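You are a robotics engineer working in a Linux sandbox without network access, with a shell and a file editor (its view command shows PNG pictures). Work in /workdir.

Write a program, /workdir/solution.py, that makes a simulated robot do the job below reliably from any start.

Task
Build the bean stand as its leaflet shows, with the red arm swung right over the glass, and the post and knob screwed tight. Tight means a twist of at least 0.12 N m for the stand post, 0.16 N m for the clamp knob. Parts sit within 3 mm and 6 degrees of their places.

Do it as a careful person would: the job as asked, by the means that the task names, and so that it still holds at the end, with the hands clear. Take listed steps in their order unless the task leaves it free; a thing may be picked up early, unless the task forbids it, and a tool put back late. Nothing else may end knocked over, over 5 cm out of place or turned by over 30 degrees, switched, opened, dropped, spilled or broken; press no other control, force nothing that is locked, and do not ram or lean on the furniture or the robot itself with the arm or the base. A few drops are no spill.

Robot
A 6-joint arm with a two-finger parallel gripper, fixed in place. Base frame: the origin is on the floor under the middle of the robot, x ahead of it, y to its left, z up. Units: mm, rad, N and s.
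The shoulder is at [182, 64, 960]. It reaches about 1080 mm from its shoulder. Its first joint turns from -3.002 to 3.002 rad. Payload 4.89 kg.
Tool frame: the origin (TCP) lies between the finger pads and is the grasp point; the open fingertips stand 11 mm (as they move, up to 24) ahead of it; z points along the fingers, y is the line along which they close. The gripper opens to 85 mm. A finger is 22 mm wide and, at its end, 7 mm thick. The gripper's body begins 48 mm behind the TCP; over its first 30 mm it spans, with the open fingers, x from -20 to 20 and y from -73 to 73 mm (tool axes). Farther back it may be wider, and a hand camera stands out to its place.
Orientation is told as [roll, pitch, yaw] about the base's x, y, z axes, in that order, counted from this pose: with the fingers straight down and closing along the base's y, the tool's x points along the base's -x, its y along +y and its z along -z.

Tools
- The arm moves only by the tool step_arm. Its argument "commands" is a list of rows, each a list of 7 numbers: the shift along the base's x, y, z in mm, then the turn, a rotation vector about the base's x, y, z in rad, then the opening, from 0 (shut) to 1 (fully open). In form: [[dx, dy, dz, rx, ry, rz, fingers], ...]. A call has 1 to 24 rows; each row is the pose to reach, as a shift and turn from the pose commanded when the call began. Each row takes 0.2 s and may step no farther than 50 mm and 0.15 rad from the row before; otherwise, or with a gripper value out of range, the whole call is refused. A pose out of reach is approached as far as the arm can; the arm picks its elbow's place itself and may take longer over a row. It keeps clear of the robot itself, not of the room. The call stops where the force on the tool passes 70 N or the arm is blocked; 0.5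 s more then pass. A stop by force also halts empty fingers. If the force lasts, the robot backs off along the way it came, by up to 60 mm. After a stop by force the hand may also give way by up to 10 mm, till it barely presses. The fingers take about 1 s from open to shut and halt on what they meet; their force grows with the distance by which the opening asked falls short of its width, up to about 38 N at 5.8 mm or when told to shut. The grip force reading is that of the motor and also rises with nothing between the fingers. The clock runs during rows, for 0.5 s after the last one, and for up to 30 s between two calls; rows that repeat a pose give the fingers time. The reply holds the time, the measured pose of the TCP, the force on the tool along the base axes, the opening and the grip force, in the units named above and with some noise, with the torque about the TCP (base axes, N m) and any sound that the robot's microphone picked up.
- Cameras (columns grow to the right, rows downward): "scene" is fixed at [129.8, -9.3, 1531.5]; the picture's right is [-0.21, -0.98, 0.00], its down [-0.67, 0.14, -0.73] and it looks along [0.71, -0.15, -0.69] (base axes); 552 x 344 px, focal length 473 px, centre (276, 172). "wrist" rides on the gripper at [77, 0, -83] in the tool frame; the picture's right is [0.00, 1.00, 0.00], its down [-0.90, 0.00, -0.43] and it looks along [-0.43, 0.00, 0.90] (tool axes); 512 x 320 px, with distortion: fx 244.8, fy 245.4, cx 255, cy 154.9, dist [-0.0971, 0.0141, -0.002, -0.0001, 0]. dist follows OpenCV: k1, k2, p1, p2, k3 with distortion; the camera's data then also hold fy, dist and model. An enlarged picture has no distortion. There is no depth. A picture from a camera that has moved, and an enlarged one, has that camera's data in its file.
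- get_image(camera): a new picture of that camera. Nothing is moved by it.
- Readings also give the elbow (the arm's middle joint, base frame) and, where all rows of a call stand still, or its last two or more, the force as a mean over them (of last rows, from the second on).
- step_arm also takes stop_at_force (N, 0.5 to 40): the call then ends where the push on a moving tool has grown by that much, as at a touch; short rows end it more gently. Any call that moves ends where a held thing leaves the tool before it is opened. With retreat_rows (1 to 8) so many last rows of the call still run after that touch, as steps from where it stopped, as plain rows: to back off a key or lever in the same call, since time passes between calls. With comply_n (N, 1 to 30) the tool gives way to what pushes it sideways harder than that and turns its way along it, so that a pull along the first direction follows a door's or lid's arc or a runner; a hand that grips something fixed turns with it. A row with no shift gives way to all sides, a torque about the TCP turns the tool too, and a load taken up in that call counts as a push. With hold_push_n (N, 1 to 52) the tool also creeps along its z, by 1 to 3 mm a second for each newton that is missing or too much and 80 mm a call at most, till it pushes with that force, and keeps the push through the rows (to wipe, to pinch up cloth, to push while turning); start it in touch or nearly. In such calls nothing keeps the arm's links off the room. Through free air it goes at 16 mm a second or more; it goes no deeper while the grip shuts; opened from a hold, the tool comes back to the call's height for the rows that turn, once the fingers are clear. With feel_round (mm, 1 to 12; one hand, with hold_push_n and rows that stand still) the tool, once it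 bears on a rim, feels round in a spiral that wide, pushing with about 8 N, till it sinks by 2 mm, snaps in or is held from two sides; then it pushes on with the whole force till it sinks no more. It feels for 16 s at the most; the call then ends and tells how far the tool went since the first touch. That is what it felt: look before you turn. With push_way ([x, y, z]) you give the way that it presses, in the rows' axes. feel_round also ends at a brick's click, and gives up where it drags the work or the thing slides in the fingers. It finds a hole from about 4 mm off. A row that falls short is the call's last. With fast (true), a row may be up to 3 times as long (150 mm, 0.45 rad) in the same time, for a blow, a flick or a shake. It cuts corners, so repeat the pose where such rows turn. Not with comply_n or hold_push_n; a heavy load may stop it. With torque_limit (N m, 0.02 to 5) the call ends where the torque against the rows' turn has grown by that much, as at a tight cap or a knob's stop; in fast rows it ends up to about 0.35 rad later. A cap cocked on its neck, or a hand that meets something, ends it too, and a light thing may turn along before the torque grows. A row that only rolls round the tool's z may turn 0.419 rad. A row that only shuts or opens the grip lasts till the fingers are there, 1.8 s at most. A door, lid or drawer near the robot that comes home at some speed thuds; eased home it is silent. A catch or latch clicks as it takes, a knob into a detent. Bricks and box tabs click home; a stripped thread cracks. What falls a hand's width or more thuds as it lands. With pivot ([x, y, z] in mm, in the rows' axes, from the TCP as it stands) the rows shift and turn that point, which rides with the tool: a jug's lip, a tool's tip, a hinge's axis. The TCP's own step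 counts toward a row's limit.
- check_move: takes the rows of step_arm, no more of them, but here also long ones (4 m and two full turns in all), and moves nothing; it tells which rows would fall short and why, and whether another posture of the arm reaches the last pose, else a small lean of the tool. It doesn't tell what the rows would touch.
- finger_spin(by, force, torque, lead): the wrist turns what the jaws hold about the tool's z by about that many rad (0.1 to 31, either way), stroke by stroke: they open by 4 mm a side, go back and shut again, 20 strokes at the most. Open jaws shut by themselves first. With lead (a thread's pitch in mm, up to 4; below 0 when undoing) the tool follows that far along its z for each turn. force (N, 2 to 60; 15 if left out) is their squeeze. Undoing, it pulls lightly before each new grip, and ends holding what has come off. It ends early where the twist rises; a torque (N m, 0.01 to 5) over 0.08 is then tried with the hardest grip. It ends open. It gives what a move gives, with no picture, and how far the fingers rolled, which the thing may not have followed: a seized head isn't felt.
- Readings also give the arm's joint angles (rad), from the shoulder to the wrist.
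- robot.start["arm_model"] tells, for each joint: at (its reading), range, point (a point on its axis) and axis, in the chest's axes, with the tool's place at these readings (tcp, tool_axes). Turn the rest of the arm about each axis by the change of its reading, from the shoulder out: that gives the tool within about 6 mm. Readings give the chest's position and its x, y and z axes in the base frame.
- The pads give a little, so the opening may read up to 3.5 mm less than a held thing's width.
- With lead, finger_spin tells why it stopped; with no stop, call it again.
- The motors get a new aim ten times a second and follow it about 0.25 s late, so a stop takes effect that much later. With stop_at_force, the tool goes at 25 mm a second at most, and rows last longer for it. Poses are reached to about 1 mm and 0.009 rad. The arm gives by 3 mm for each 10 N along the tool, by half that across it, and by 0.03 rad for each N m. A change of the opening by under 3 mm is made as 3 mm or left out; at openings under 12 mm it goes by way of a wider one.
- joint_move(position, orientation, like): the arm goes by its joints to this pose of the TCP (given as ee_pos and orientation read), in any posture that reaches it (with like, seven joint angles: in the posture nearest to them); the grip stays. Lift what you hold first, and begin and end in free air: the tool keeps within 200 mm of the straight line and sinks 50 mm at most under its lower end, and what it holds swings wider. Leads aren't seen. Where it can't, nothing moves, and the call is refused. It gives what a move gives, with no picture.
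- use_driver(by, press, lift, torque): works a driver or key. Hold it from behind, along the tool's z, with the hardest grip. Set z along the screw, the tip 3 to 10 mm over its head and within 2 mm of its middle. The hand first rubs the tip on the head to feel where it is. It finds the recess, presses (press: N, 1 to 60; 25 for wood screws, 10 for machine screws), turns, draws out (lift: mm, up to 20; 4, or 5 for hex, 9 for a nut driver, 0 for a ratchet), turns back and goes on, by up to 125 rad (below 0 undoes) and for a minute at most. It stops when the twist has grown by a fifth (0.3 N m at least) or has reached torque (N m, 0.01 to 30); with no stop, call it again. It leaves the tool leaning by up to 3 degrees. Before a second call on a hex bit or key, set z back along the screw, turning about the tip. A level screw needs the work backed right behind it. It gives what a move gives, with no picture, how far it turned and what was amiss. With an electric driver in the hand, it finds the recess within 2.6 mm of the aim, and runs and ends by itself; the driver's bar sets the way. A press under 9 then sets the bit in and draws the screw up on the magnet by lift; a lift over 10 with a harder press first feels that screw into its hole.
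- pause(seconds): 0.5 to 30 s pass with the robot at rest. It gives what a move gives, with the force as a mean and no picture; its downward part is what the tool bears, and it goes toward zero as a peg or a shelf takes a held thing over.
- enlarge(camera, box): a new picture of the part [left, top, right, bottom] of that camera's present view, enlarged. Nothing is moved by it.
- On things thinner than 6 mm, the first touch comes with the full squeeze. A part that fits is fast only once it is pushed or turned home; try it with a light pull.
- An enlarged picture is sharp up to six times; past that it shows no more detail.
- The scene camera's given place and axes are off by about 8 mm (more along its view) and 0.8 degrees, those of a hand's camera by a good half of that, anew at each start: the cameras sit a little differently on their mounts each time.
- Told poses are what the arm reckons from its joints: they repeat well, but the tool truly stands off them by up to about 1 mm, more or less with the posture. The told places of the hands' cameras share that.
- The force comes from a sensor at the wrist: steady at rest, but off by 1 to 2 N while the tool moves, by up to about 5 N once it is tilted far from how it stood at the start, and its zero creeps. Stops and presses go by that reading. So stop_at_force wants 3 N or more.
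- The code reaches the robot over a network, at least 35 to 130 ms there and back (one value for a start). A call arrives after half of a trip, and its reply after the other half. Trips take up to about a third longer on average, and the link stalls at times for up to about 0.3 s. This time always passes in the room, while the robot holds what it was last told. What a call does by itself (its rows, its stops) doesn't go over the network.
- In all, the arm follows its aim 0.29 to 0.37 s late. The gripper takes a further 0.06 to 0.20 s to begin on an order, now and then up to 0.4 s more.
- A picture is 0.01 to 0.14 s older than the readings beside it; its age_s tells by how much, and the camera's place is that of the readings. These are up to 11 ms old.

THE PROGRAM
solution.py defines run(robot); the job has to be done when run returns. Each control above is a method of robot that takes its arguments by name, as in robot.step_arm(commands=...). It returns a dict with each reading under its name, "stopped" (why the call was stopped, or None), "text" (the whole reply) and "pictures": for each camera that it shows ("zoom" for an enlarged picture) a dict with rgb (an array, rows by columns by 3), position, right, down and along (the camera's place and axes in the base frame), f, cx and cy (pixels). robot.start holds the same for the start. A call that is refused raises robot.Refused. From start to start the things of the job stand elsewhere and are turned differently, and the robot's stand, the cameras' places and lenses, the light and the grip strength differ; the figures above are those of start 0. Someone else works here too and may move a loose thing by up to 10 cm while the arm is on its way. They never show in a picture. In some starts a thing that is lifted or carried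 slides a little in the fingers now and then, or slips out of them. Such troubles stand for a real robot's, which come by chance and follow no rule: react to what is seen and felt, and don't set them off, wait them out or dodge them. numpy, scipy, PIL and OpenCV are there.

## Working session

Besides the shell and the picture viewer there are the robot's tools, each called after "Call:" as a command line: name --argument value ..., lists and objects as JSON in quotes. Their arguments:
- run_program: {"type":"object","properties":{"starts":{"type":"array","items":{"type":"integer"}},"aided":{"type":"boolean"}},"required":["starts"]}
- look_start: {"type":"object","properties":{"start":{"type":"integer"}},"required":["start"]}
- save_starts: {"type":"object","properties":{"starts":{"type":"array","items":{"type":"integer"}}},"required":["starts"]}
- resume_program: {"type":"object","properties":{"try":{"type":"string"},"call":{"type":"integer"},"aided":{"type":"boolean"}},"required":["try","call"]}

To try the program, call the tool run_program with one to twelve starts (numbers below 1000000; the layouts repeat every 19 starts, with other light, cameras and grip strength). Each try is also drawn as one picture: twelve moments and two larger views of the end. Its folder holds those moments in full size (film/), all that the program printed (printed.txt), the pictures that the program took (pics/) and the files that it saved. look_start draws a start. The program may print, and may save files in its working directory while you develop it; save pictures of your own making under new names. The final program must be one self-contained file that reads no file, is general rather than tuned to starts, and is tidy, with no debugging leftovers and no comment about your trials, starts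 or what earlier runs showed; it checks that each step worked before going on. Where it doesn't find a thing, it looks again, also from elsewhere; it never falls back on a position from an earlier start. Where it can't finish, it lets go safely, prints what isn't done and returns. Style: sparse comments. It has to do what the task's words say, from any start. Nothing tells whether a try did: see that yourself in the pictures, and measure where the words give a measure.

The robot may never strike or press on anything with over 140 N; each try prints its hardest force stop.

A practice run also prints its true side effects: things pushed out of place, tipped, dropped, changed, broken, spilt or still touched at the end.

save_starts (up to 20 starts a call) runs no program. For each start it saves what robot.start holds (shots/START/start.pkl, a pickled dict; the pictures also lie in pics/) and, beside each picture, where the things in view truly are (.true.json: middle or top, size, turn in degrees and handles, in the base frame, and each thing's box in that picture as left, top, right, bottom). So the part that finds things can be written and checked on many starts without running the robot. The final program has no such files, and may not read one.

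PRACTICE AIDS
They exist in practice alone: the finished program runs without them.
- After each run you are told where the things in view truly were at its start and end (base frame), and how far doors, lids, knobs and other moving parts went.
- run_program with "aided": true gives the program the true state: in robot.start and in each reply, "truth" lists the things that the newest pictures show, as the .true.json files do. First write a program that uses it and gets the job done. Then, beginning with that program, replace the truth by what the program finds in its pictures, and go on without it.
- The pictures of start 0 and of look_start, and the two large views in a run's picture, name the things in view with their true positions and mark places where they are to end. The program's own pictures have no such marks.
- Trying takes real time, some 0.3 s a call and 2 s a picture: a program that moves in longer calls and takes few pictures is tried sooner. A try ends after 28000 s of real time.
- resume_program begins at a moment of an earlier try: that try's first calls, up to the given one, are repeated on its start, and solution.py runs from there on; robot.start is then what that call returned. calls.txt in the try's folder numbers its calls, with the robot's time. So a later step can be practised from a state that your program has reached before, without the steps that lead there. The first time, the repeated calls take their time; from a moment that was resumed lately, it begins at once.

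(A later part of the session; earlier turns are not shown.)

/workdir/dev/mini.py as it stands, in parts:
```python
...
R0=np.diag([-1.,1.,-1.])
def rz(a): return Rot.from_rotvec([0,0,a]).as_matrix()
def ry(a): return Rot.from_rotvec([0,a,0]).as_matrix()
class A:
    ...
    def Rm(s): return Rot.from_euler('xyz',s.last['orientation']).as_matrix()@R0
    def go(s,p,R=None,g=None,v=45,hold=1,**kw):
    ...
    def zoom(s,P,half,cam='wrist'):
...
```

Call:
run_program --starts '[4]' --aided true

```text
start 4: the program ran to its end; ended at 108 s after 80 calls; force stops 0; side effects: none; picture: runs/004_start4/film.png
truly, at the start (base frame, mm): stand base middle [791.0, 67.0, 741.0], turned -38.0 degrees; glass cradle middle [999.0, -140.0, 742.0], turned 173.0 degrees; measuring glass middle [951.0, -38.0, 763.0], turned -58.0 degrees; spacer sleeve middle [734.0, -44.0, 745.0], turned -5.0 degrees; swing arm middle [626.0, 12.0, 741.0], turned -59.0 degrees; bean hopper middle [506.0, 15.0, 772.0], turned 123.0 degrees; stopper rod middle [578.0, 140.0, 806.0], turned -45.0 degrees; hopper cover middle [783.0, -104.0, 742.0], turned 111.0 degrees; stand post middle [537.0, 99.0, 800.0], turned -45.0 degrees; clamp knob middle [687.0, -127.0, 741.0], turned -26.0 degrees; blue bulb adapter middle [387.0, 172.0, 777.0], turned -45.0 degrees; green bulb adapter middle [443.0, 228.0, 777.0], turned -45.0 degrees; red bulb middle [326.0, 233.0, 772.0], turned -45.0 degrees; blue bulb middle [383.0, 289.0, 772.0], turned -45.0 degrees; dome night light middle [265.0, 293.0, 773.0], turned -45.0 degrees
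truly, at the end (base frame, mm): stand base middle [791.0, 67.0, 741.0], turned -38.0 degrees; glass cradle middle [999.0, -140.0, 742.0], turned 173.0 degrees; measuring glass middle [951.0, -38.0, 763.0], turned -58.0 degrees; spacer sleeve middle [734.0, -44.0, 745.0], turned -5.0 degrees; swing arm middle [626.0, 12.0, 741.0], turned -59.0 degrees; bean hopper middle [506.0, 15.0, 772.0], turned 123.0 degrees; stopper rod middle [578.0, 140.0, 806.0], turned -45.0 degrees; hopper cover middle [783.0, -104.0, 742.0], turned 111.0 degrees; stand post middle [537.0, 99.0, 800.0], turned -45.0 degrees; clamp knob middle [687.0, -127.0, 741.0], turned -26.0 degrees; blue bulb adapter middle [387.0, 172.0, 777.0], turned -45.0 degrees; green bulb adapter middle [443.0, 228.0, 777.0], turned -45.0 degrees; red bulb middle [326.0, 233.0, 772.0], turned -45.0 degrees; blue bulb middle [383.0, 289.0, 772.0], turned -45.0 degrees; dome night light middle [265.0, 293.0, 773.0], turned -45.0 degrees; bean stand leaflet middle [898.0, 228.0, 863.0], turned -45.0 degrees
truly, parts that move: brown mailer left inner wall turns from 90 (shut) to 0 (open) degrees: 0 at the start, 0 to 0 on the way, 0 at the end; brown mailer left wall top turns from 90 (shut) to 0 (open) degrees: 0 at the start, 0 to 0 on the way, 0 at the end; brown mailer left outer wall turns from 90 (shut) to 0 (open) degrees: -0 at the start, -0 to -0 on the way, -0 at the end; brown mailer left back ear turns from 90 (shut) to 0 (open) degrees: 0 at the start, 0 to 0 on the way, 0 at the end
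b', 'centre': [383.0, 289.0, 772.0], 'size': [45.0, 45.0, 76.0], 'yaw': -45.0, 'tilt': 0, 'foot_top_z': [734.0, 810.0]}, {'name': 'dome night light', 'centre': [265.0, 293.0, 773.0], 'size': [47.0, 47.0, 73.0], 'yaw': -45.0, 'tilt': 0, 'foot_top_z': [736.0, 809.0]}]
t: 4.4
ee_pos: [569.0, 109.2, 952.4]
orientation: [0.0, 0.44, 0.304]
contact_force: [0.0, 0.8, -0.6]
mean force: [0.31, 0.72, -0.73]
moment: [-0.1, 0.04, 0.06]
grip_width: 85.2
gripper_force: 0.1
joint angles: [0.01, 0.368, 0.0, 1.58, 1.524, 1.695, -0.267]
elbow: [213.0, 7.9, 1357.0]
joints allow a turn about the tool's z of: [3.316, -2.793]
chest position: [-0.1, -0.2, 960.1]
chest axes: [[1.0, 0.0, 0.0], [0.0, 1.0, 0.0], [0.0, 0.0, 1.0]] ['stopped', 'text', 't', 'ee_pos', 'orientation', 'contact_force', 'mean force', 'moment', 'grip_width', 'gripper_force', 'joint angles', 'elbow', "joints allow a turn about the tool's z of", 'chest position', 'chest axes', 'truth', 'pictures'] [] 0.2811911106109619
stand post 0 [569. 109. 952.] [569.0, 109.2, 952.4] [0.0, 0.44, 0.304]
stand post 1 [407.  59. 940.] [407.3, 58.8, 940.3] [0.0, -0.496, 0.304]
stopper rod 0 [610. 150. 958.] [609.7, 150.2, 957.9] [0.004, 0.441, 0.302]
stopper rod 1 [448. 100. 946.] [447.9, 100.0, 945.5] [0.001, -0.501, 0.302]
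bean hopper 0 [539.  15. 924.] [539.3, 15.1, 924.3] [0.002, 0.436, 0.0]
bean hopper 1 [370.  15. 912.] [369.7, 15.6, 935.4] [-0.002, -0.503, 0.002]
swing arm 0 [659.  12. 893.] [658.4, 11.9, 916.5] [-0.003, 0.438, -0.002]
swing arm 1 [490.  12. 900.] [490.1, 12.4, 923.2] [0.0, -0.499, 0.002]
spacer sleeve 0 [767. -44. 897.] [766.9, -43.5, 920.5] [0.002, 0.44, 0.0]
spacer sleeve 1 [598. -44. 900.] [598.1, -43.8, 923.3] [0.0, -0.503, 0.0]
clamp knob 0 [ 720. -127.  893.] [720.0, -127.2, 916.8] [-0.002, 0.438, -0.002]
clamp knob 1 [ 551. -127.  900.] [551.4, -127.1, 923.8] [0.002, -0.497, 0.0]
hopper cover 0 [ 816. -104.  894.] [808.9, -104.0, 916.5] [-0.002, 0.417, 0.0]
hopper cover 1 [ 647. -104.  900.] [640.1, -104.4, 923.1] [-0.002, -0.524, 0.0]
measuring glass 0 [984. -38. 915.] [883.5, -56.3, 937.8] [-0.002, 0.153, -0.002]
measuring glass 1 [815. -38. 903.] [714.5, -56.3, 925.3] [0.0, -0.784, -0.002]
glass cradle 0 [1032. -140.  894.] [904.6, -146.3, 915.9] [-0.001, 0.042, 0.002]
glass cradle 1 [ 863. -140.  900.] [736.2, -145.9, 922.4] [0.004, -0.901, -0.004]
stand base 0 [823.  77. 893.] [695.2, 70.6, 915.7] [-0.003, 0.04, 0.302]
stand base 1 [661.  27. 900.] [534.2, 20.7, 922.1] [-0.005, -0.899, 0.302]
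```

```bash
cd /workdir; python3 -c "
import cv2,numpy as np,pickle
o,T=pickle.load(open('runs/004_start4/views.pkl','rb'))
k=list(o)
for kk in k: print(kk,o[kk]['rgb'].shape,o[kk]['f'])
i=[o[x]['rgb'][...,::-1] for x in k]
cv2.imwrite('v/a.png',np.vstack([np.hstack(i[j:j+3]) for j in (0,3,6,9)]))
i.append(i[0]*0)
cv2.imwrite('v/b.png',np.vstack([np.hstack(i[j:j+3]) for j in (12,15,18)]))
print(T['bean stand leaflet'])
"
```

```text
('stand post', 0) (320, 512, 3) 470.6
('stand post', 1) (320, 512, 3) 548.1
('stopper rod', 0) (320, 512, 3) 578.2
('stopper rod', 1) (320, 512, 3) 671.2
('bean hopper', 0) (320, 512, 3) 679.0
('bean hopper', 1) (320, 512, 3) 823.4
('swing arm', 0) (320, 512, 3) 742.7
('swing arm', 1) (320, 512, 3) 856.9
('spacer sleeve', 0) (320, 512, 3) 1279.9
('spacer sleeve', 1) (320, 512, 3) 1465.0
('clamp knob', 0) (320, 512, 3) 1297.5
('clamp knob', 1) (320, 512, 3) 1472.8
('hopper cover', 0) (320, 512, 3) 1114.3
('hopper cover', 1) (320, 512, 3) 1294.9
('measuring glass', 0) (320, 512, 3) 838.4
('measuring glass', 1) (320, 512, 3) 1107.0
('glass cradle', 0) (320, 512, 3) 1199.2
('glass cradle', 1) (320, 512, 3) 1590.5
('stand base', 0) (320, 512, 3) 623.0
('stand base', 1) (320, 512, 3) 829.4
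{'name': 'bean stand leaflet', 'centre': [898.0, 228.0, 863.0], 'size': [420.0, 193.0, 265.0], 'yaw': -45.0, 'tilt': 0, 'foot_top_z': [730.0, 995.0]}
```

View /workdir/v/a.png

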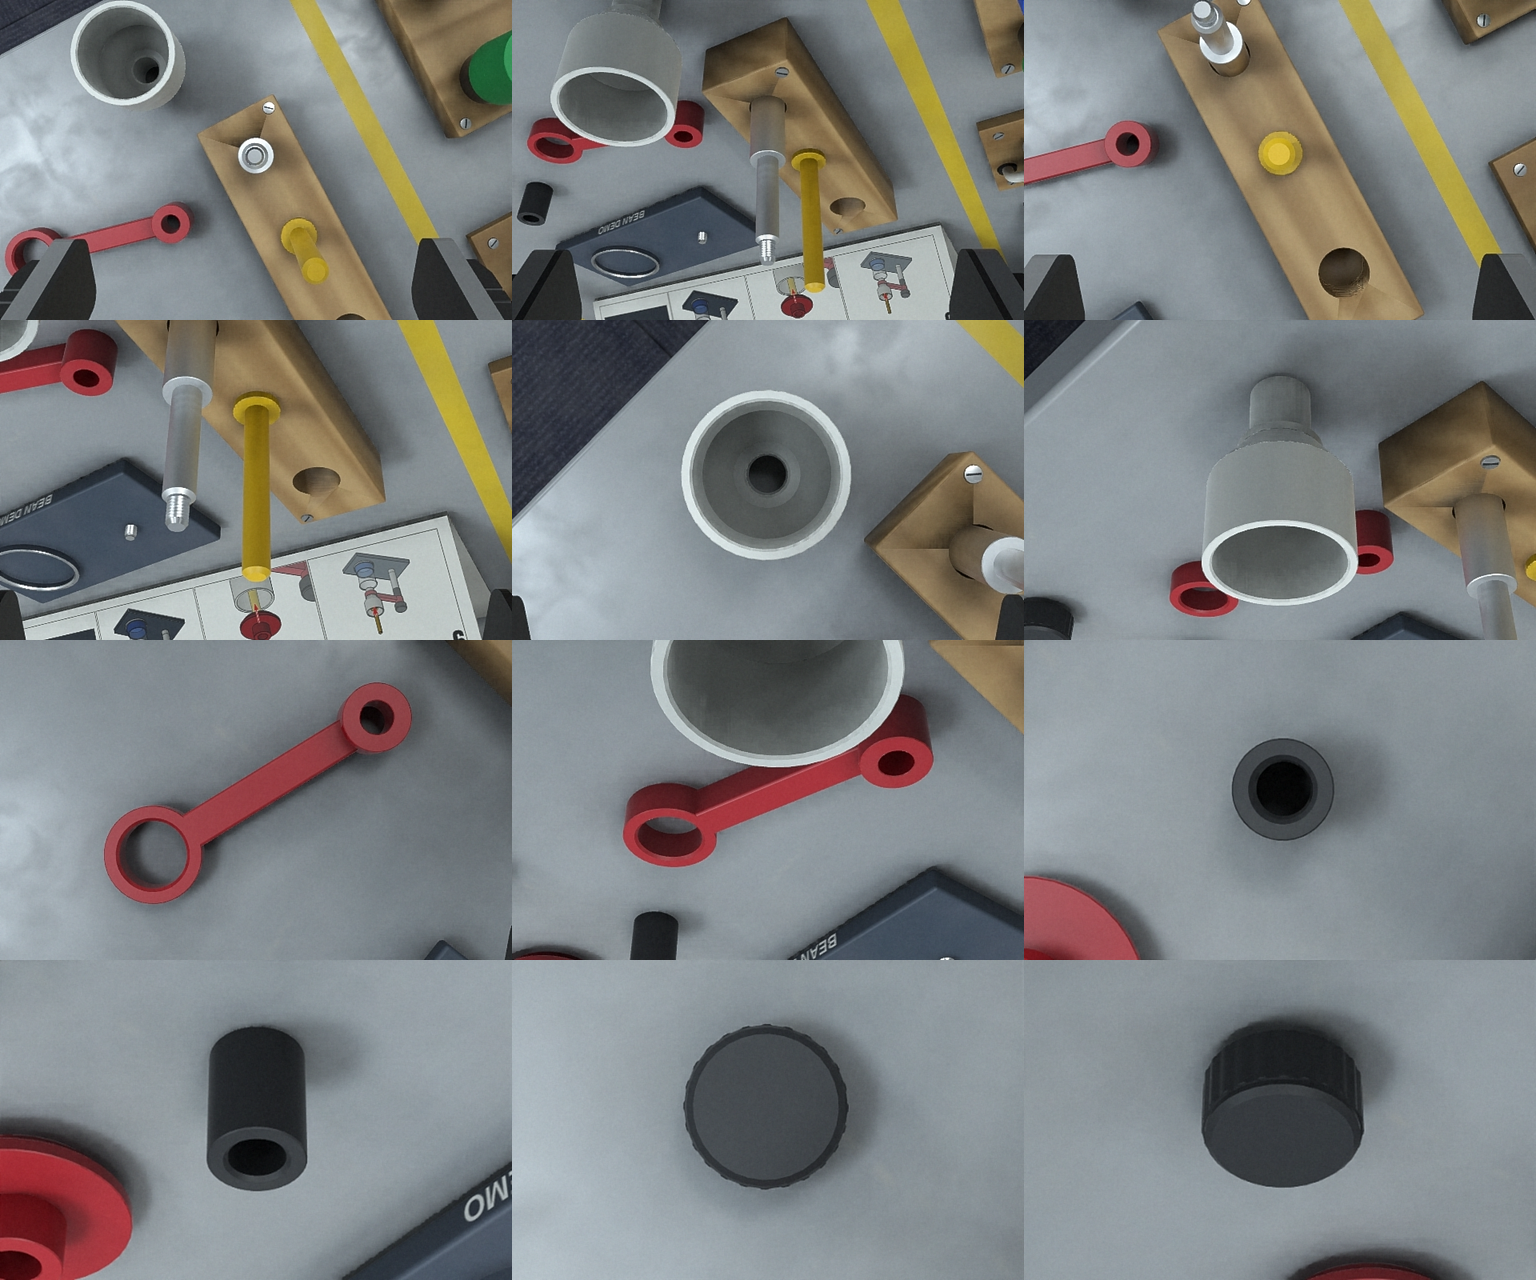

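View /workdir/v/b.png

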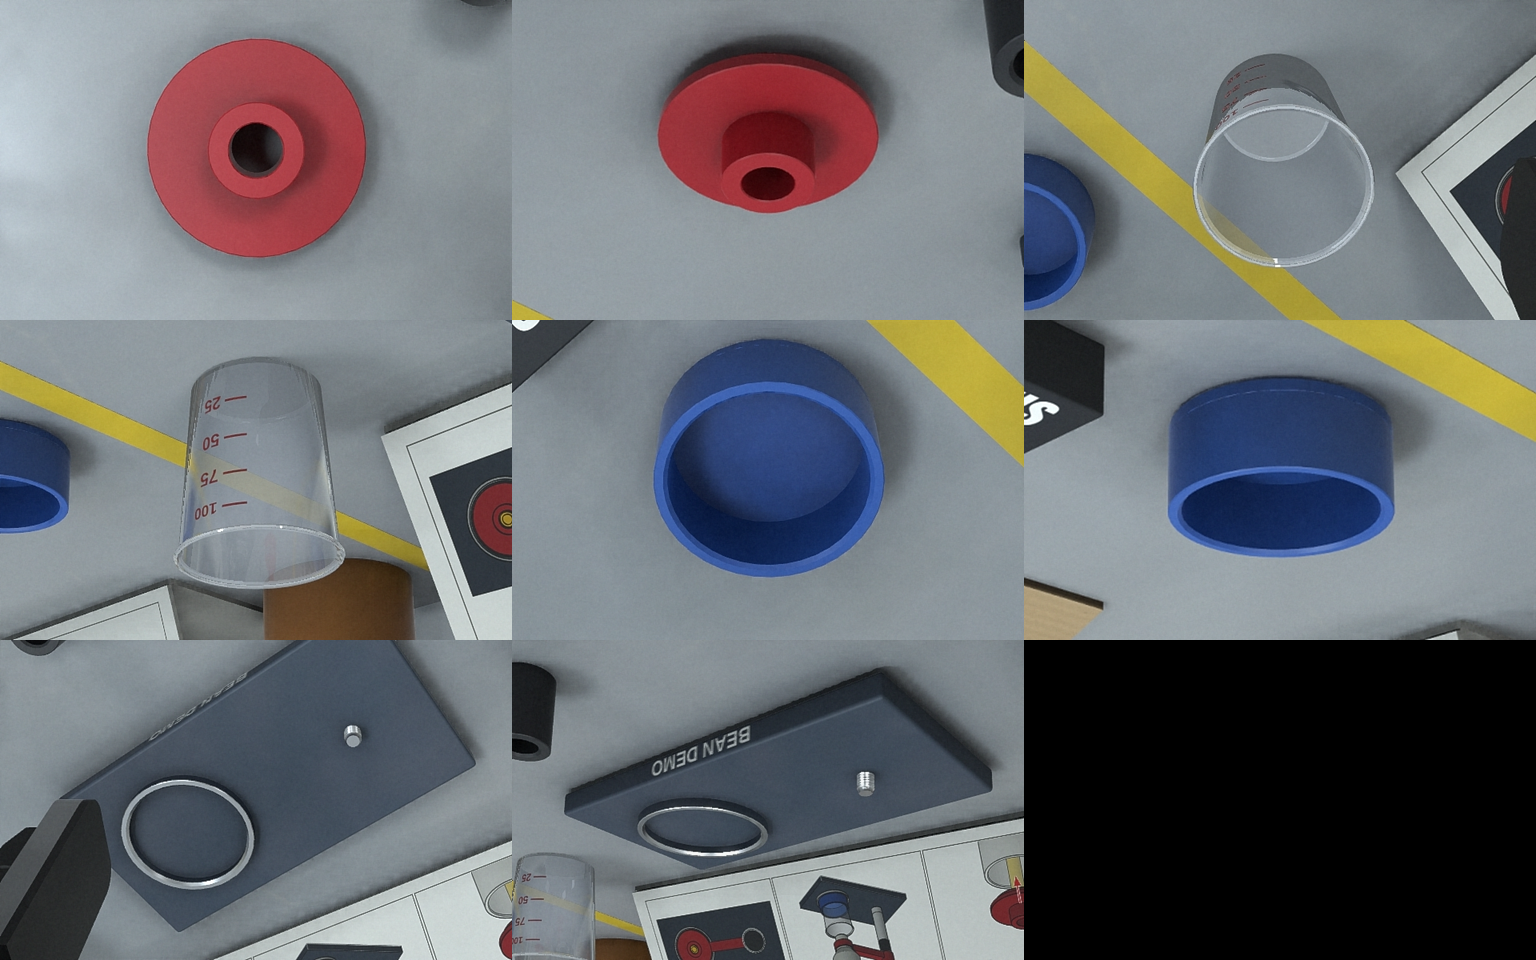

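```bash
cd /workdir; cat dev/mini.py > solution.py; cat >> solution.py <<'E'
def run(robot):
    a=A(robot)
    def chk(p,R):
        d=np.array(p,float)-a.p; w=Rot.from_matrix(R@a.R.T).as_rotvec()
        return robot.check_move(commands=[[*map(float,d),*map(float,w),1.0]])
    r=chk([1100,0,750],R0); print(r)
    r=chk([900,0,750],R0); print(r)
    for z in (745,850,950,1050):
        for t in (0,-0.3,-0.6):
            r=chk([1200,0,z],ry(t)@R0); print(z,t,r['text'])
    for x in (940,950,960,970,980,990):
        print(x,chk([x,0,745],R0)['text'])
    a.go([700,0,1020]); 
    a.go([760,-160,900])
    for x in (850,870,890,910,920,930,940,950,960,970,980):
        r=a.go([x,-260,900]); print(x,r['ee_pos'],r['joint angles'],r['t'],r['text'].split('\n')[0])
    print(r['text'])
E
```

```text
(no output)
```

Call:
run_program --starts '[4]'

```text
start 4: the program ran to its end; ended at 16 s after 33 calls; force stops 0; side effects: none; picture: runs/005_start4/film.png
truly, at the start (base frame, mm): stand base middle [791.0, 67.0, 741.0], turned -38.0 degrees; glass cradle middle [999.0, -140.0, 742.0], turned 173.0 degrees; measuring glass middle [951.0, -38.0, 763.0], turned -58.0 degrees; spacer sleeve middle [734.0, -44.0, 745.0], turned -5.0 degrees; swing arm middle [626.0, 12.0, 741.0], turned -59.0 degrees; bean hopper middle [506.0, 15.0, 772.0], turned 123.0 degrees; stopper rod middle [578.0, 140.0, 806.0], turned -45.0 degrees; hopper cover middle [783.0, -104.0, 742.0], turned 111.0 degrees; stand post middle [537.0, 99.0, 800.0], turned -45.0 degrees; clamp knob middle [687.0, -127.0, 741.0], turned -26.0 degrees; blue bulb adapter middle [387.0, 172.0, 777.0], turned -45.0 degrees; green bulb adapter middle [443.0, 228.0, 777.0], turned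 -45.0 degrees; red bulb middle [326.0, 233.0, 772.0], turned -45.0 degrees; blue bulb middle [383.0, 289.0, 772.0], turned -45.0 degrees; dome night light middle [265.0, 293.0, 773.0], turned -45.0 degrees
truly, at the end (base frame, mm): stand base middle [791.0, 67.0, 741.0], turned -38.0 degrees; glass cradle middle [999.0, -140.0, 742.0], turned 173.0 degrees; measuring glass middle [951.0, -38.0, 763.0], turned -58.0 degrees; spacer sleeve middle [734.0, -44.0, 745.0], turned -5.0 degrees; swing arm middle [626.0, 12.0, 741.0], turned -59.0 degrees; bean hopper middle [506.0, 15.0, 772.0], turned 123.0 degrees; stopper rod middle [578.0, 140.0, 806.0], turned -45.0 degrees; hopper cover middle [783.0, -104.0, 742.0], turned 111.0 degrees; stand post middle [537.0, 99.0, 800.0], turned -45.0 degrees; clamp knob middle [687.0, -127.0, 741.0], turned -26.0 degrees; lens box middle [951.0, -209.0, 739.0], turned 43.0 degrees; fuse box middle [884.0, -276.0, 739.0], turned 39.0 degrees; brown mailer left inner wall middle [946.0, -301.0, 731.0], turned to 0.0 degrees (shut 90.0, open 0.0); brown mailer left wall top middle [969.0, -324.0, 731.0], turned to 0.0 degrees (shut 90.0, open 0.0); brown mailer left outer wall middle [992.0, -347.0, 731.0], turned to -0.0 degrees (shut 90.0, open 0.0); brown mailer left back ear middle [1058.0, -293.0, 731.0], turned to 0.0 degrees (shut 90.0, open 0.0)
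truly, parts that move: brown mailer left inner wall turns from 90 (shut) to 0 (open) degrees: 0 at the start, 0 to 0 on the way, 0 at the end; brown mailer left wall top turns from 90 (shut) to 0 (open) degrees: 0 at the start, 0 to 0 on the way, 0 at the end; brown mailer left outer wall turns from 90 (shut) to 0 (open) degrees: -0 at the start, -0 to -0 on the way, -0 at the end; brown mailer left back ear turns from 90 (shut) to 0 (open) degrees: 0 at the start, 0 to 0 on the way, 0 at the end
l short: row 1 (row 1: joint 3 at its end (1 is at the shoulder); short by 189.0 mm and 0.07 rad; no clear posture reaches the last pose from here)
950 -0.6 would fall short: row 1 (row 1: joint 3 at its end (1 is at the shoulder); short by 123.0 mm and 0.087 rad; no clear posture reaches the last pose from here)
1050 0 would fall short: row 1 (row 1: joint 3 at its end (1 is at the shoulder); short by 275.0 mm and 0.0 rad; no clear posture reaches the last pose from here)
1050 -0.3 would fall short: row 1 (row 1: joint 3 at its end (1 is at the shoulder); short by 216.0 mm and 0.07 rad; no clear posture reaches the last pose from here)
1050 -0.6 would fall short: row 1 (row 1: joint 3 at its end (1 is at the shoulder); short by 149.0 mm and 0.105 rad; no clear posture reaches the last pose from here)
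940 every row is in reach
950 every row is in reach
960 every row is in reach
970 every row is in reach
980 every row is in reach
990 every row is in reach
850 [850.0, -260.4, 899.6] [-0.48, 0.915, 0.0, 0.857, 1.772, 1.571, -0.482] 6.4 t: 6.4
870 [870.2, -259.7, 899.7] [-0.468, 0.976, 0.0, 0.738, 1.716, 1.573, -0.471] 7.5 t: 7.5
890 [890.0, -259.6, 899.9] [-0.457, 1.047, 0.0, 0.6, 1.649, 1.573, -0.459] 8.6 t: 8.6
910 [909.6, -259.4, 899.5] [-0.447, 1.14, 0.0, 0.422, 1.562, 1.573, -0.45] 9.7 t: 9.7
920 [920.5, -259.9, 900.0] [-0.443, 1.211, 0.0, 0.276, 1.489, 1.573, -0.445] 10.8 t: 10.8
930 [929.6, -259.7, 900.1] [-0.438, 1.33, 0.0, 0.035, 1.368, 1.573, -0.44] 11.8 t: 11.8
940 [929.4, -259.6, 899.9] [-0.438, 1.335, 0.0, 0.023, 1.361, 1.573, -0.44] 12.7 t: 12.7
950 [930.3, -259.2, 900.0] [-0.438, 1.337, 0.0, 0.021, 1.365, 1.571, -0.44] 13.6 t: 13.6
960 [931.7, -258.6, 898.6] [-0.436, 1.339, 0.0, 0.021, 1.37, 1.571, -0.438] 14.5 t: 14.5
970 [932.8, -258.2, 898.8] [-0.435, 1.34, 0.0, 0.021, 1.374, 1.571, -0.438] 15.3 t: 15.3
980 [934.2, -257.7, 898.7] [-0.435, 1.34, 0.0, 0.021, 1.379, 1.569, -0.436] 16.2 t: 16.2
t: 16.2
ee_pos: [934.2, -257.7, 898.7]
orientation: [-0.007, -0.016, 0.002]
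contact_force: [-0.1, 0.3, 0.2]
moment: [-0.04, -0.04, -0.01]
grip_width: 85.2
gripper_force: 0.0
joint angles: [-0.435, 1.34, 0.0, 0.021, 1.379, 1.569, -0.436]
elbow: [437.9, -167.9, 1057.0]
out of reach, approached as far as the arm can: row 1 (row 1: joint 3 at its end (1 is at the shoulder); short by 9.0 mm and 0.0 rad)
joints allow a turn about the tool's z of: [3.491, -2.618]
chest position: [-0.1, -0.2, 960.1]
chest axes: [[1.0, 0.0, 0.0], [0.0, 1.0, 0.0], [0.0, 0.0, 1.0]]
```

```bash
cd /workdir; python3 -c "
import pickle, numpy as np, cv2, json
np.set_printoptions(precision=4,suppress=True,linewidth=200)
for s in range(19):
    d=pickle.load(open(f'shots/{s}/start.pkl','rb'))
    c=d['pictures']['wrist']; m=d['arm_model']
    R=np.array(m['tool_axes']).T
    print(s,(R.T@(c['position']-d['ee_pos'])).round(1),R.T@c['along'],R.T@c['right'],c['f'],c.get('fy'),c['cx'],c['cy'],c.get('dist'),c.get('model'),c['rgb'].shape, np.array(d['ee_pos'])-m['tcp'], 'dist' in d['pictures']['scene'])
ims=[]
for s in range(19):
    d=pickle.load(open(f'shots/{s}/start.pkl','rb'))
    im=d['pictures']['wrist']['rgb'].copy(); cv2.putText(im,str(s),(5,25),0,0.8,(255,255,0),2); ims.append(im)
g=[ims[i] for i in (1,2,5,8,12,15,16,17,10)]
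cv2.imwrite('v/a.png',np.vstack([np.hstack(g[i:i+3]) for i in (0,3,6)])[...,::-1])
"
```

```text
0 [ 77.4   0.3 -83.8] [-0.4315 -0.0012  0.9021] [0.0001 1.     0.0014] 244.8 245.4 255.0 154.9 [-0.0971  0.0141 -0.002  -0.0001  0.    ] radial (320, 512, 3) [  0.2   0.  959.9] False
1 [ 77.1  -0.  -84.1] [-0.4309  0.0003  0.9024] [ 0.0006  1.     -0.    ] 244.8 245.4 255.0 154.9 [-0.0971  0.0141 -0.002  -0.0001  0.    ] radial (320, 512, 3) [ -0.2   0.2 960. ] False
2 [ 77.    0.3 -83.7] [-0.4302 -0.0013  0.9027] [-0.0005  1.      0.0012] 244.8 245.4 255.0 154.9 [-0.0971  0.0141 -0.002  -0.0001  0.    ] radial (320, 512, 3) [  0.1  -0.1 960.1] False
3 [ 76.9   0.1 -84.3] [-0.43    0.0004  0.9029] [-0.0001  1.     -0.0005] 244.8 245.4 255.0 154.9 [-0.0971  0.0141 -0.002  -0.0001  0.    ] radial (320, 512, 3) [  0.    0.  959.9] False
4 [ 76.6   0.4 -84.2] [-0.4306  0.0018  0.9026] [ 0.0015  1.     -0.0013] 244.8 245.4 255.0 154.9 [-0.0971  0.0141 -0.002  -0.0001  0.    ] radial (320, 512, 3) [ -0.1   0.  960. ] False
5 [ 77.2  -0.1 -84.4] [-0.4296 -0.001   0.9031] [-0.0007  1.      0.0008] 244.8 245.4 255.0 154.9 [-0.0971  0.0141 -0.002  -0.0001  0.    ] radial (320, 512, 3) [  0.   -0.2 959.8] False
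6 [ 77.1  -0.2 -84.3] [-0.431   0.0005  0.9024] [ 0.0009  1.     -0.0001] 244.8 245.4 255.0 154.9 [-0.0971  0.0141 -0.002  -0.0001  0.    ] radial (320, 512, 3) [  0.   -0.1 959.8] False
7 [ 76.6   0.  -83.9] [-0.4294 -0.0002  0.9031] [-0.0012  1.     -0.0003] 244.8 245.4 255.0 154.9 [-0.0971  0.0141 -0.002  -0.0001  0.    ] radial (320, 512, 3) [ -0.1  -0.2 960. ] False
8 [ 76.9  -0.3 -84.1] [-0.4307 -0.0018  0.9025] [0.     1.     0.0019] 244.8 245.4 255.0 154.9 [-0.0971  0.0141 -0.002  -0.0001  0.    ] radial (320, 512, 3) [ -0.1   0.1 959.9] False
9 [ 77.3   0.1 -84.1] [-0.4299  0.0011  0.9029] [ 0.      1.     -0.0012] 244.8 245.4 255.0 154.9 [-0.0971  0.0141 -0.002  -0.0001  0.    ] radial (320, 512, 3) [ -0.1   0.1 960. ] False
10 [ 77.5   0.1 -83.8] [-0.4283 -0.0002  0.9035] [-0.0002  1.      0.0002] 244.8 245.4 255.0 154.9 [-0.0971  0.0141 -0.002  -0.0001  0.    ] radial (320, 512, 3) [  0.2   0.2 960.1] False
11 [ 77.4   0.2 -83.6] [-0.4297 -0.0008  0.9029] [0.     1.     0.0008] 244.8 245.4 255.0 154.9 [-0.0971  0.0141 -0.002  -0.0001  0.    ] radial (320, 512, 3) [  0.1   0.  960. ] False
12 [ 77.   -0.2 -83.9] [-0.4295  0.0004  0.9031] [ 0.0008  1.     -0.0001] 244.8 245.4 255.0 154.9 [-0.0971  0.0141 -0.002  -0.0001  0.    ] radial (320, 512, 3) [ -0.1   0.  960.2] False
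13 [ 76.4   0.  -84.1] [-0.4304 -0.0005  0.9026] [0.001  1.     0.0011] 244.8 245.4 255.0 154.9 [-0.0971  0.0141 -0.002  -0.0001  0.    ] radial (320, 512, 3) [  0.    0.  960.1] False
14 [ 76.9   0.2 -83.8] [-0.4301 -0.0001  0.9028] [-0.0008  1.     -0.0003] 244.8 245.4 255.0 154.9 [-0.0971  0.0141 -0.002  -0.0001  0.    ] radial (320, 512, 3) [  0.1  -0.1 960. ] False
15 [ 76.9   0.3 -83.7] [-0.4295 -0.0008  0.9031] [0.0003 1.     0.0012] 244.8 245.4 255.0 154.9 [-0.0971  0.0141 -0.002  -0.0001  0.    ] radial (320, 512, 3) [  0.1   0.  960.2] False
16 [ 76.6   0.5 -83.9] [-0.4295  0.0016  0.9031] [ 0.0014  1.     -0.0012] 244.8 245.4 255.0 154.9 [-0.0971  0.0141 -0.002  -0.0001  0.    ] radial (320, 512, 3) [  0.   -0.1 960.2] False
17 [ 76.5  -0.3 -84.2] [-0.4303  0.0005  0.9026] [ 0.0007  1.     -0.0002] 244.8 245.4 255.0 154.9 [-0.0971  0.0141 -0.002  -0.0001  0.    ] radial (320, 512, 3) [  0.    0.2 959.9] False
18 [ 77.5   0.2 -84.1] [-0.4288 -0.0002  0.9034] [-0.0002  1.      0.0003] 244.8 245.4 255.0 154.9 [-0.0971  0.0141 -0.002  -0.0001  0.    ] radial (320, 512, 3) [  0.1  -0.1 960. ] False
```

View /workdir/v/a.png

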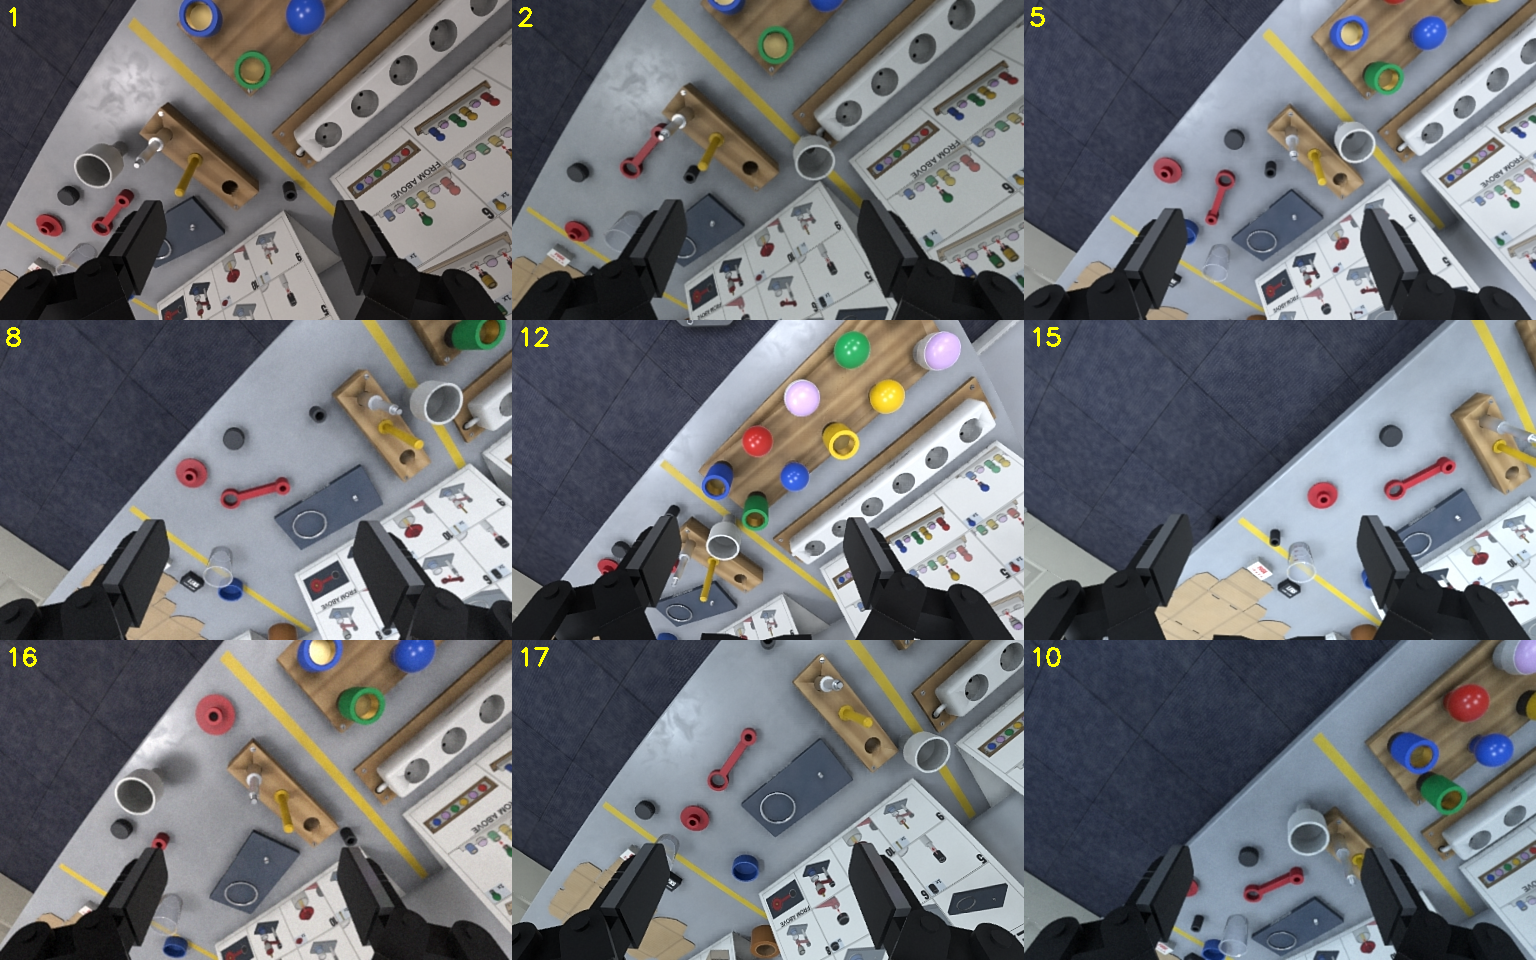

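```bash
cd /workdir; cat dev/mini.py > solution.py; cat >> solution.py <<'E'
def run(robot):
    a=A(robot); out={}
    k=robot.start['pictures']['scene']; C=k['position']
    L=np.array([790,-400,1130.])
    ray=(L-C)/np.linalg.norm(L-C)
    side=np.cross(ray,[0,0,1]); side/=np.linalg.norm(side)
    el=np.arcsin(-ray[2]); az=np.arctan2(ray[1],ray[0])
    def show(n,off,half,tilts=(0,0.6)):
        a.go([a.p[0],a.p[1],1000]); a.go([760,-300,1050])
        for j,t in enumerate(tilts):
            R=Rot.from_rotvec(-side*(el+t)).as_matrix()@rz(az-np.pi/2)@R0
            if j==0: print('zdot',R[:,2]@ray)
            a.go(L-R@np.array([0,0,off]),R,hold=2)
            out[n,j]=(a.zoom(L,half,'scene'),a.last['ee_pos'],a.Rm())
        a.go([760,-300,1050],R0)
    a.go([600,-100,1050]); a.go([760,-300,1050])
    for j,(yaw,g) in enumerate([(az-np.pi/2,1.0),(az-np.pi,1.0),(az-np.pi,0.68),(az-np.pi,0.42),(az-np.pi,0.0)]):
        R=Rot.from_rotvec(-side*el).as_matrix()@rz(yaw)@R0
        a.go(L-R@np.array([0,0,-75]),R,g,hold=6)
        out['grip',j]=(a.zoom(L,135,'scene'),a.last['ee_pos'],a.Rm()); print(a.last['grip_width'])
    a.go([760,-300,1050],R0,1.0)
    T0=dict(a.T)
    for n,dz,yaw,off,half,op in [('stand post',110,0.8,45,85,0.5),('stopper rod',105,0.8,35,70,0.4),('bean hopper',80,0,35,60,1),('hopper cover',38,0,28,30,0.7),('clamp knob',28,0,15,30,0.8),('spacer sleeve',36,0,20,30,0.6),('swing arm',28,0.54+0.0,15,60,0.6)]:
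        P=np.array(T0[n]['centre']); z0=T0[n]['foot_top_z'][0]
        if n=='swing arm': yaw=np.radians(T0[n]['yaw'])
        R=rz(yaw)@R0
        a.go([P[0],P[1],1000],R,op); a.go([P[0],P[1],z0+dz],R,op,hold=2)
        r=a.go(a.p,g=0.0,hold=5); print(n,r['grip_width'],r['gripper_force'],r['contact_force'],r['ee_pos'])
        r=a.go(a.p+[0,0,60],hold=3); print(r['mean force'],r['moment'])
        out[n,'w']=(robot.get_image(camera='wrist')['pictures']['wrist'],a.last['ee_pos'],a.Rm())
        show(n,off,half)
        a.go([P[0],P[1],1000],R); a.go([P[0],P[1],z0+dz+40],R); a.go([P[0],P[1],z0+dz+0.5],R,v=8,hold=2,stop_at_force=8)
        a.go(a.p,g=op,hold=4); a.go([P[0],P[1],1000],R)
    pickle.dump((out,a.T),open('views.pkl','wb'))
E
```

```text
(no output)
```

Call:
run_program --starts '[4]' --aided true

```text
start 4: the program ran to its end; ended at 238 s after 132 calls; force stops 0; side effects: none; picture: runs/006_start4/film.png
truly, at the start (base frame, mm): stand base middle [791.0, 67.0, 741.0], turned -38.0 degrees; glass cradle middle [999.0, -140.0, 742.0], turned 173.0 degrees; measuring glass middle [951.0, -38.0, 763.0], turned -58.0 degrees; spacer sleeve middle [734.0, -44.0, 745.0], turned -5.0 degrees; swing arm middle [626.0, 12.0, 741.0], turned -59.0 degrees; bean hopper middle [506.0, 15.0, 772.0], turned 123.0 degrees; stopper rod middle [578.0, 140.0, 806.0], turned -45.0 degrees; hopper cover middle [783.0, -104.0, 742.0], turned 111.0 degrees; stand post middle [537.0, 99.0, 800.0], turned -45.0 degrees; clamp knob middle [687.0, -127.0, 741.0], turned -26.0 degrees; blue bulb adapter middle [387.0, 172.0, 777.0], turned -45.0 degrees; green bulb adapter middle [443.0, 228.0, 777.0], turned -45.0 degrees; red bulb middle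 [326.0, 233.0, 772.0], turned -45.0 degrees; blue bulb middle [383.0, 289.0, 772.0], turned -45.0 degrees; dome night light middle [265.0, 293.0, 773.0], turned -45.0 degrees
truly, at the end (base frame, mm): stand base middle [791.0, 67.0, 741.0], turned -38.0 degrees; glass cradle middle [999.0, -140.0, 742.0], turned 173.0 degrees; measuring glass middle [951.0, -38.0, 763.0], turned -58.0 degrees; spacer sleeve middle [735.0, -44.0, 745.0], turned -3.0 degrees; swing arm middle [626.0, 12.0, 741.0], turned -59.0 degrees; bean hopper middle [507.0, 16.0, 772.0], turned 123.0 degrees; stopper rod middle [578.0, 140.0, 806.0], turned -65.0 degrees; hopper cover middle [783.0, -104.0, 742.0], turned 110.0 degrees; stand post middle [537.0, 98.0, 800.0], turned -45.0 degrees; clamp knob middle [686.0, -127.0, 741.0], turned -14.0 degrees; green bulb adapter middle [443.0, 228.0, 777.0], turned -45.0 degrees; blue bulb adapter middle [387.0, 172.0, 777.0], turned -45.0 degrees; bean stand leaflet middle [898.0, 228.0, 863.0], turned -45.0 degrees; blue bulb middle [383.0, 289.0, 772.0], turned -45.0 degrees; red bulb middle [326.0, 233.0, 772.0], turned -45.0 degrees
truly, parts that move: brown mailer left inner wall turns from 90 (shut) to 0 (open) degrees: 0 at the start, 0 to 0 on the way, 0 at the end; brown mailer left wall top turns from 90 (shut) to 0 (open) degrees: 0 at the start, 0 to 0 on the way, 0 at the end; brown mailer left outer wall turns from 90 (shut) to 0 (open) degrees: -0 at the start, -0 to -0 on the way, -0 at the end; brown mailer left back ear turns from 90 (shut) to 0 (open) degrees: 0 at the start, 0 to 0 on the way, 0 at the end; brown mailer front wall turns from 90 (shut) to 0 (open) degrees: 0 at the start, 0 to 0 on the way, 0 at the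 end; brown mailer left front ear turns from 90 (shut) to 0 (open) degrees: -0 at the start, -0 to -0 on the way, -0 at the end
85.2
85.2
58.3
36.4
0.0
stand post 12.0 36.8 [-0.3, 0.3, 0.3] [537.0, 99.1, 844.0]
[-0.57, 0.14, -0.36] [0.0, -0.06, -0.02]
zdot 9.063918694325972e-19
stopper rod 12.0 37.1 [0.3, 0.4, 0.3] [578.0, 140.1, 859.3]
[-0.13, 0.25, 0.27] [-0.01, 0.03, -0.01]
zdot 9.063918694325972e-19
bean hopper 54.8 35.6 [0.5, 0.0, 0.5] [505.7, 15.2, 810.7]
[-0.6, 0.14, 0.11] [-0.01, -0.04, -0.02]
zdot 9.063918694325972e-19
hopper cover 23.2 36.4 [0.1, 0.6, 0.8] [783.2, -104.2, 768.5]
[-0.01, 0.06, -0.07] [0.0, 0.01, -0.03]
zdot 9.063918694325972e-19
clamp knob 36.0 36.7 [-0.2, -0.2, 0.7] [687.3, -126.8, 757.9]
[0.01, -0.37, 0.04] [0.08, 0.02, -0.02]
zdot 9.063918694325972e-19
spacer sleeve 21.1 37.1 [0.0, -0.1, 0.8] [734.0, -44.0, 766.2]
[-0.17, 0.12, 0.08] [-0.03, 0.0, -0.02]
zdot 9.063918694325972e-19
swing arm 13.9 36.5 [0.0, -0.2, 0.6] [625.5, 12.2, 757.7]
[-0.11, -0.14, 0.01] [0.03, 0.03, -0.03]
zdot 9.063918694325972e-19
STOP t: 233.3
ee_pos: [626.1, 11.8, 762.3]
orientation: [0.004, 0.007, -1.026]
contact_force: [-0.1, 0.2, 0.2]
mean force: [-0.83, -0.45, 7.25]
moment: [-0.02, -0.05, 0.0]
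grip_width: 13.9
gripper_force: 36.7
joint angles: [-0.222, 0.548, 0.0, 1.97, 2.515, 1.564, 0.806]
elbow: [278.0, -41.9, 1323.0]
joints allow a turn about the tool's z of: [2.094, -3.84]
chest position: [-0.1, -0.2, 960.1]
chest axes: [[1.0, 0.0, 0.0], [0.0, 1.0, 0.0], [0.0, 0.0, 1.0]]
stopped in row 7: the force on the tool changed by as much as was asked; the commanded pose now lies on the row's line, as far along as the tool got
```

```bash
cd /workdir; python3 -c "
import cv2,numpy as np,pickle
o,T=pickle.load(open('runs/006_start4/views.pkl','rb'))
def grid(i,n,fn):
    i=[cv2.resize(x,(552,344)) for x in i]
    while len(i)%n: i.append(i[0]*0)
    cv2.imwrite(fn,np.vstack([np.hstack(i[j:j+n]) for j in range(0,len(i),n)])[...,::-1])
def mark(v):
    c,p,R=v; im=c['rgb'].copy()
    A=np.array([c['right'],c['down'],c['along']])
    q=A@(np.array(p)-c['position']); s=c['f']/q[2]
    cv2.putText(im,'%.3f px/mm'%s,(5,15),0,.5,(255,255,0),1); return im
grid([mark(o['grip',j]) for j in range(5)],3,'v/a.png')
grid([mark(o[k]) for k in o if k[0]!='grip' and k[1]!='w'],3,'v/b.png')
grid([o[k][0]['rgb'] for k in o if k[1]=='w'],3,'v/c.png')
"
```

```text
(no output)
```

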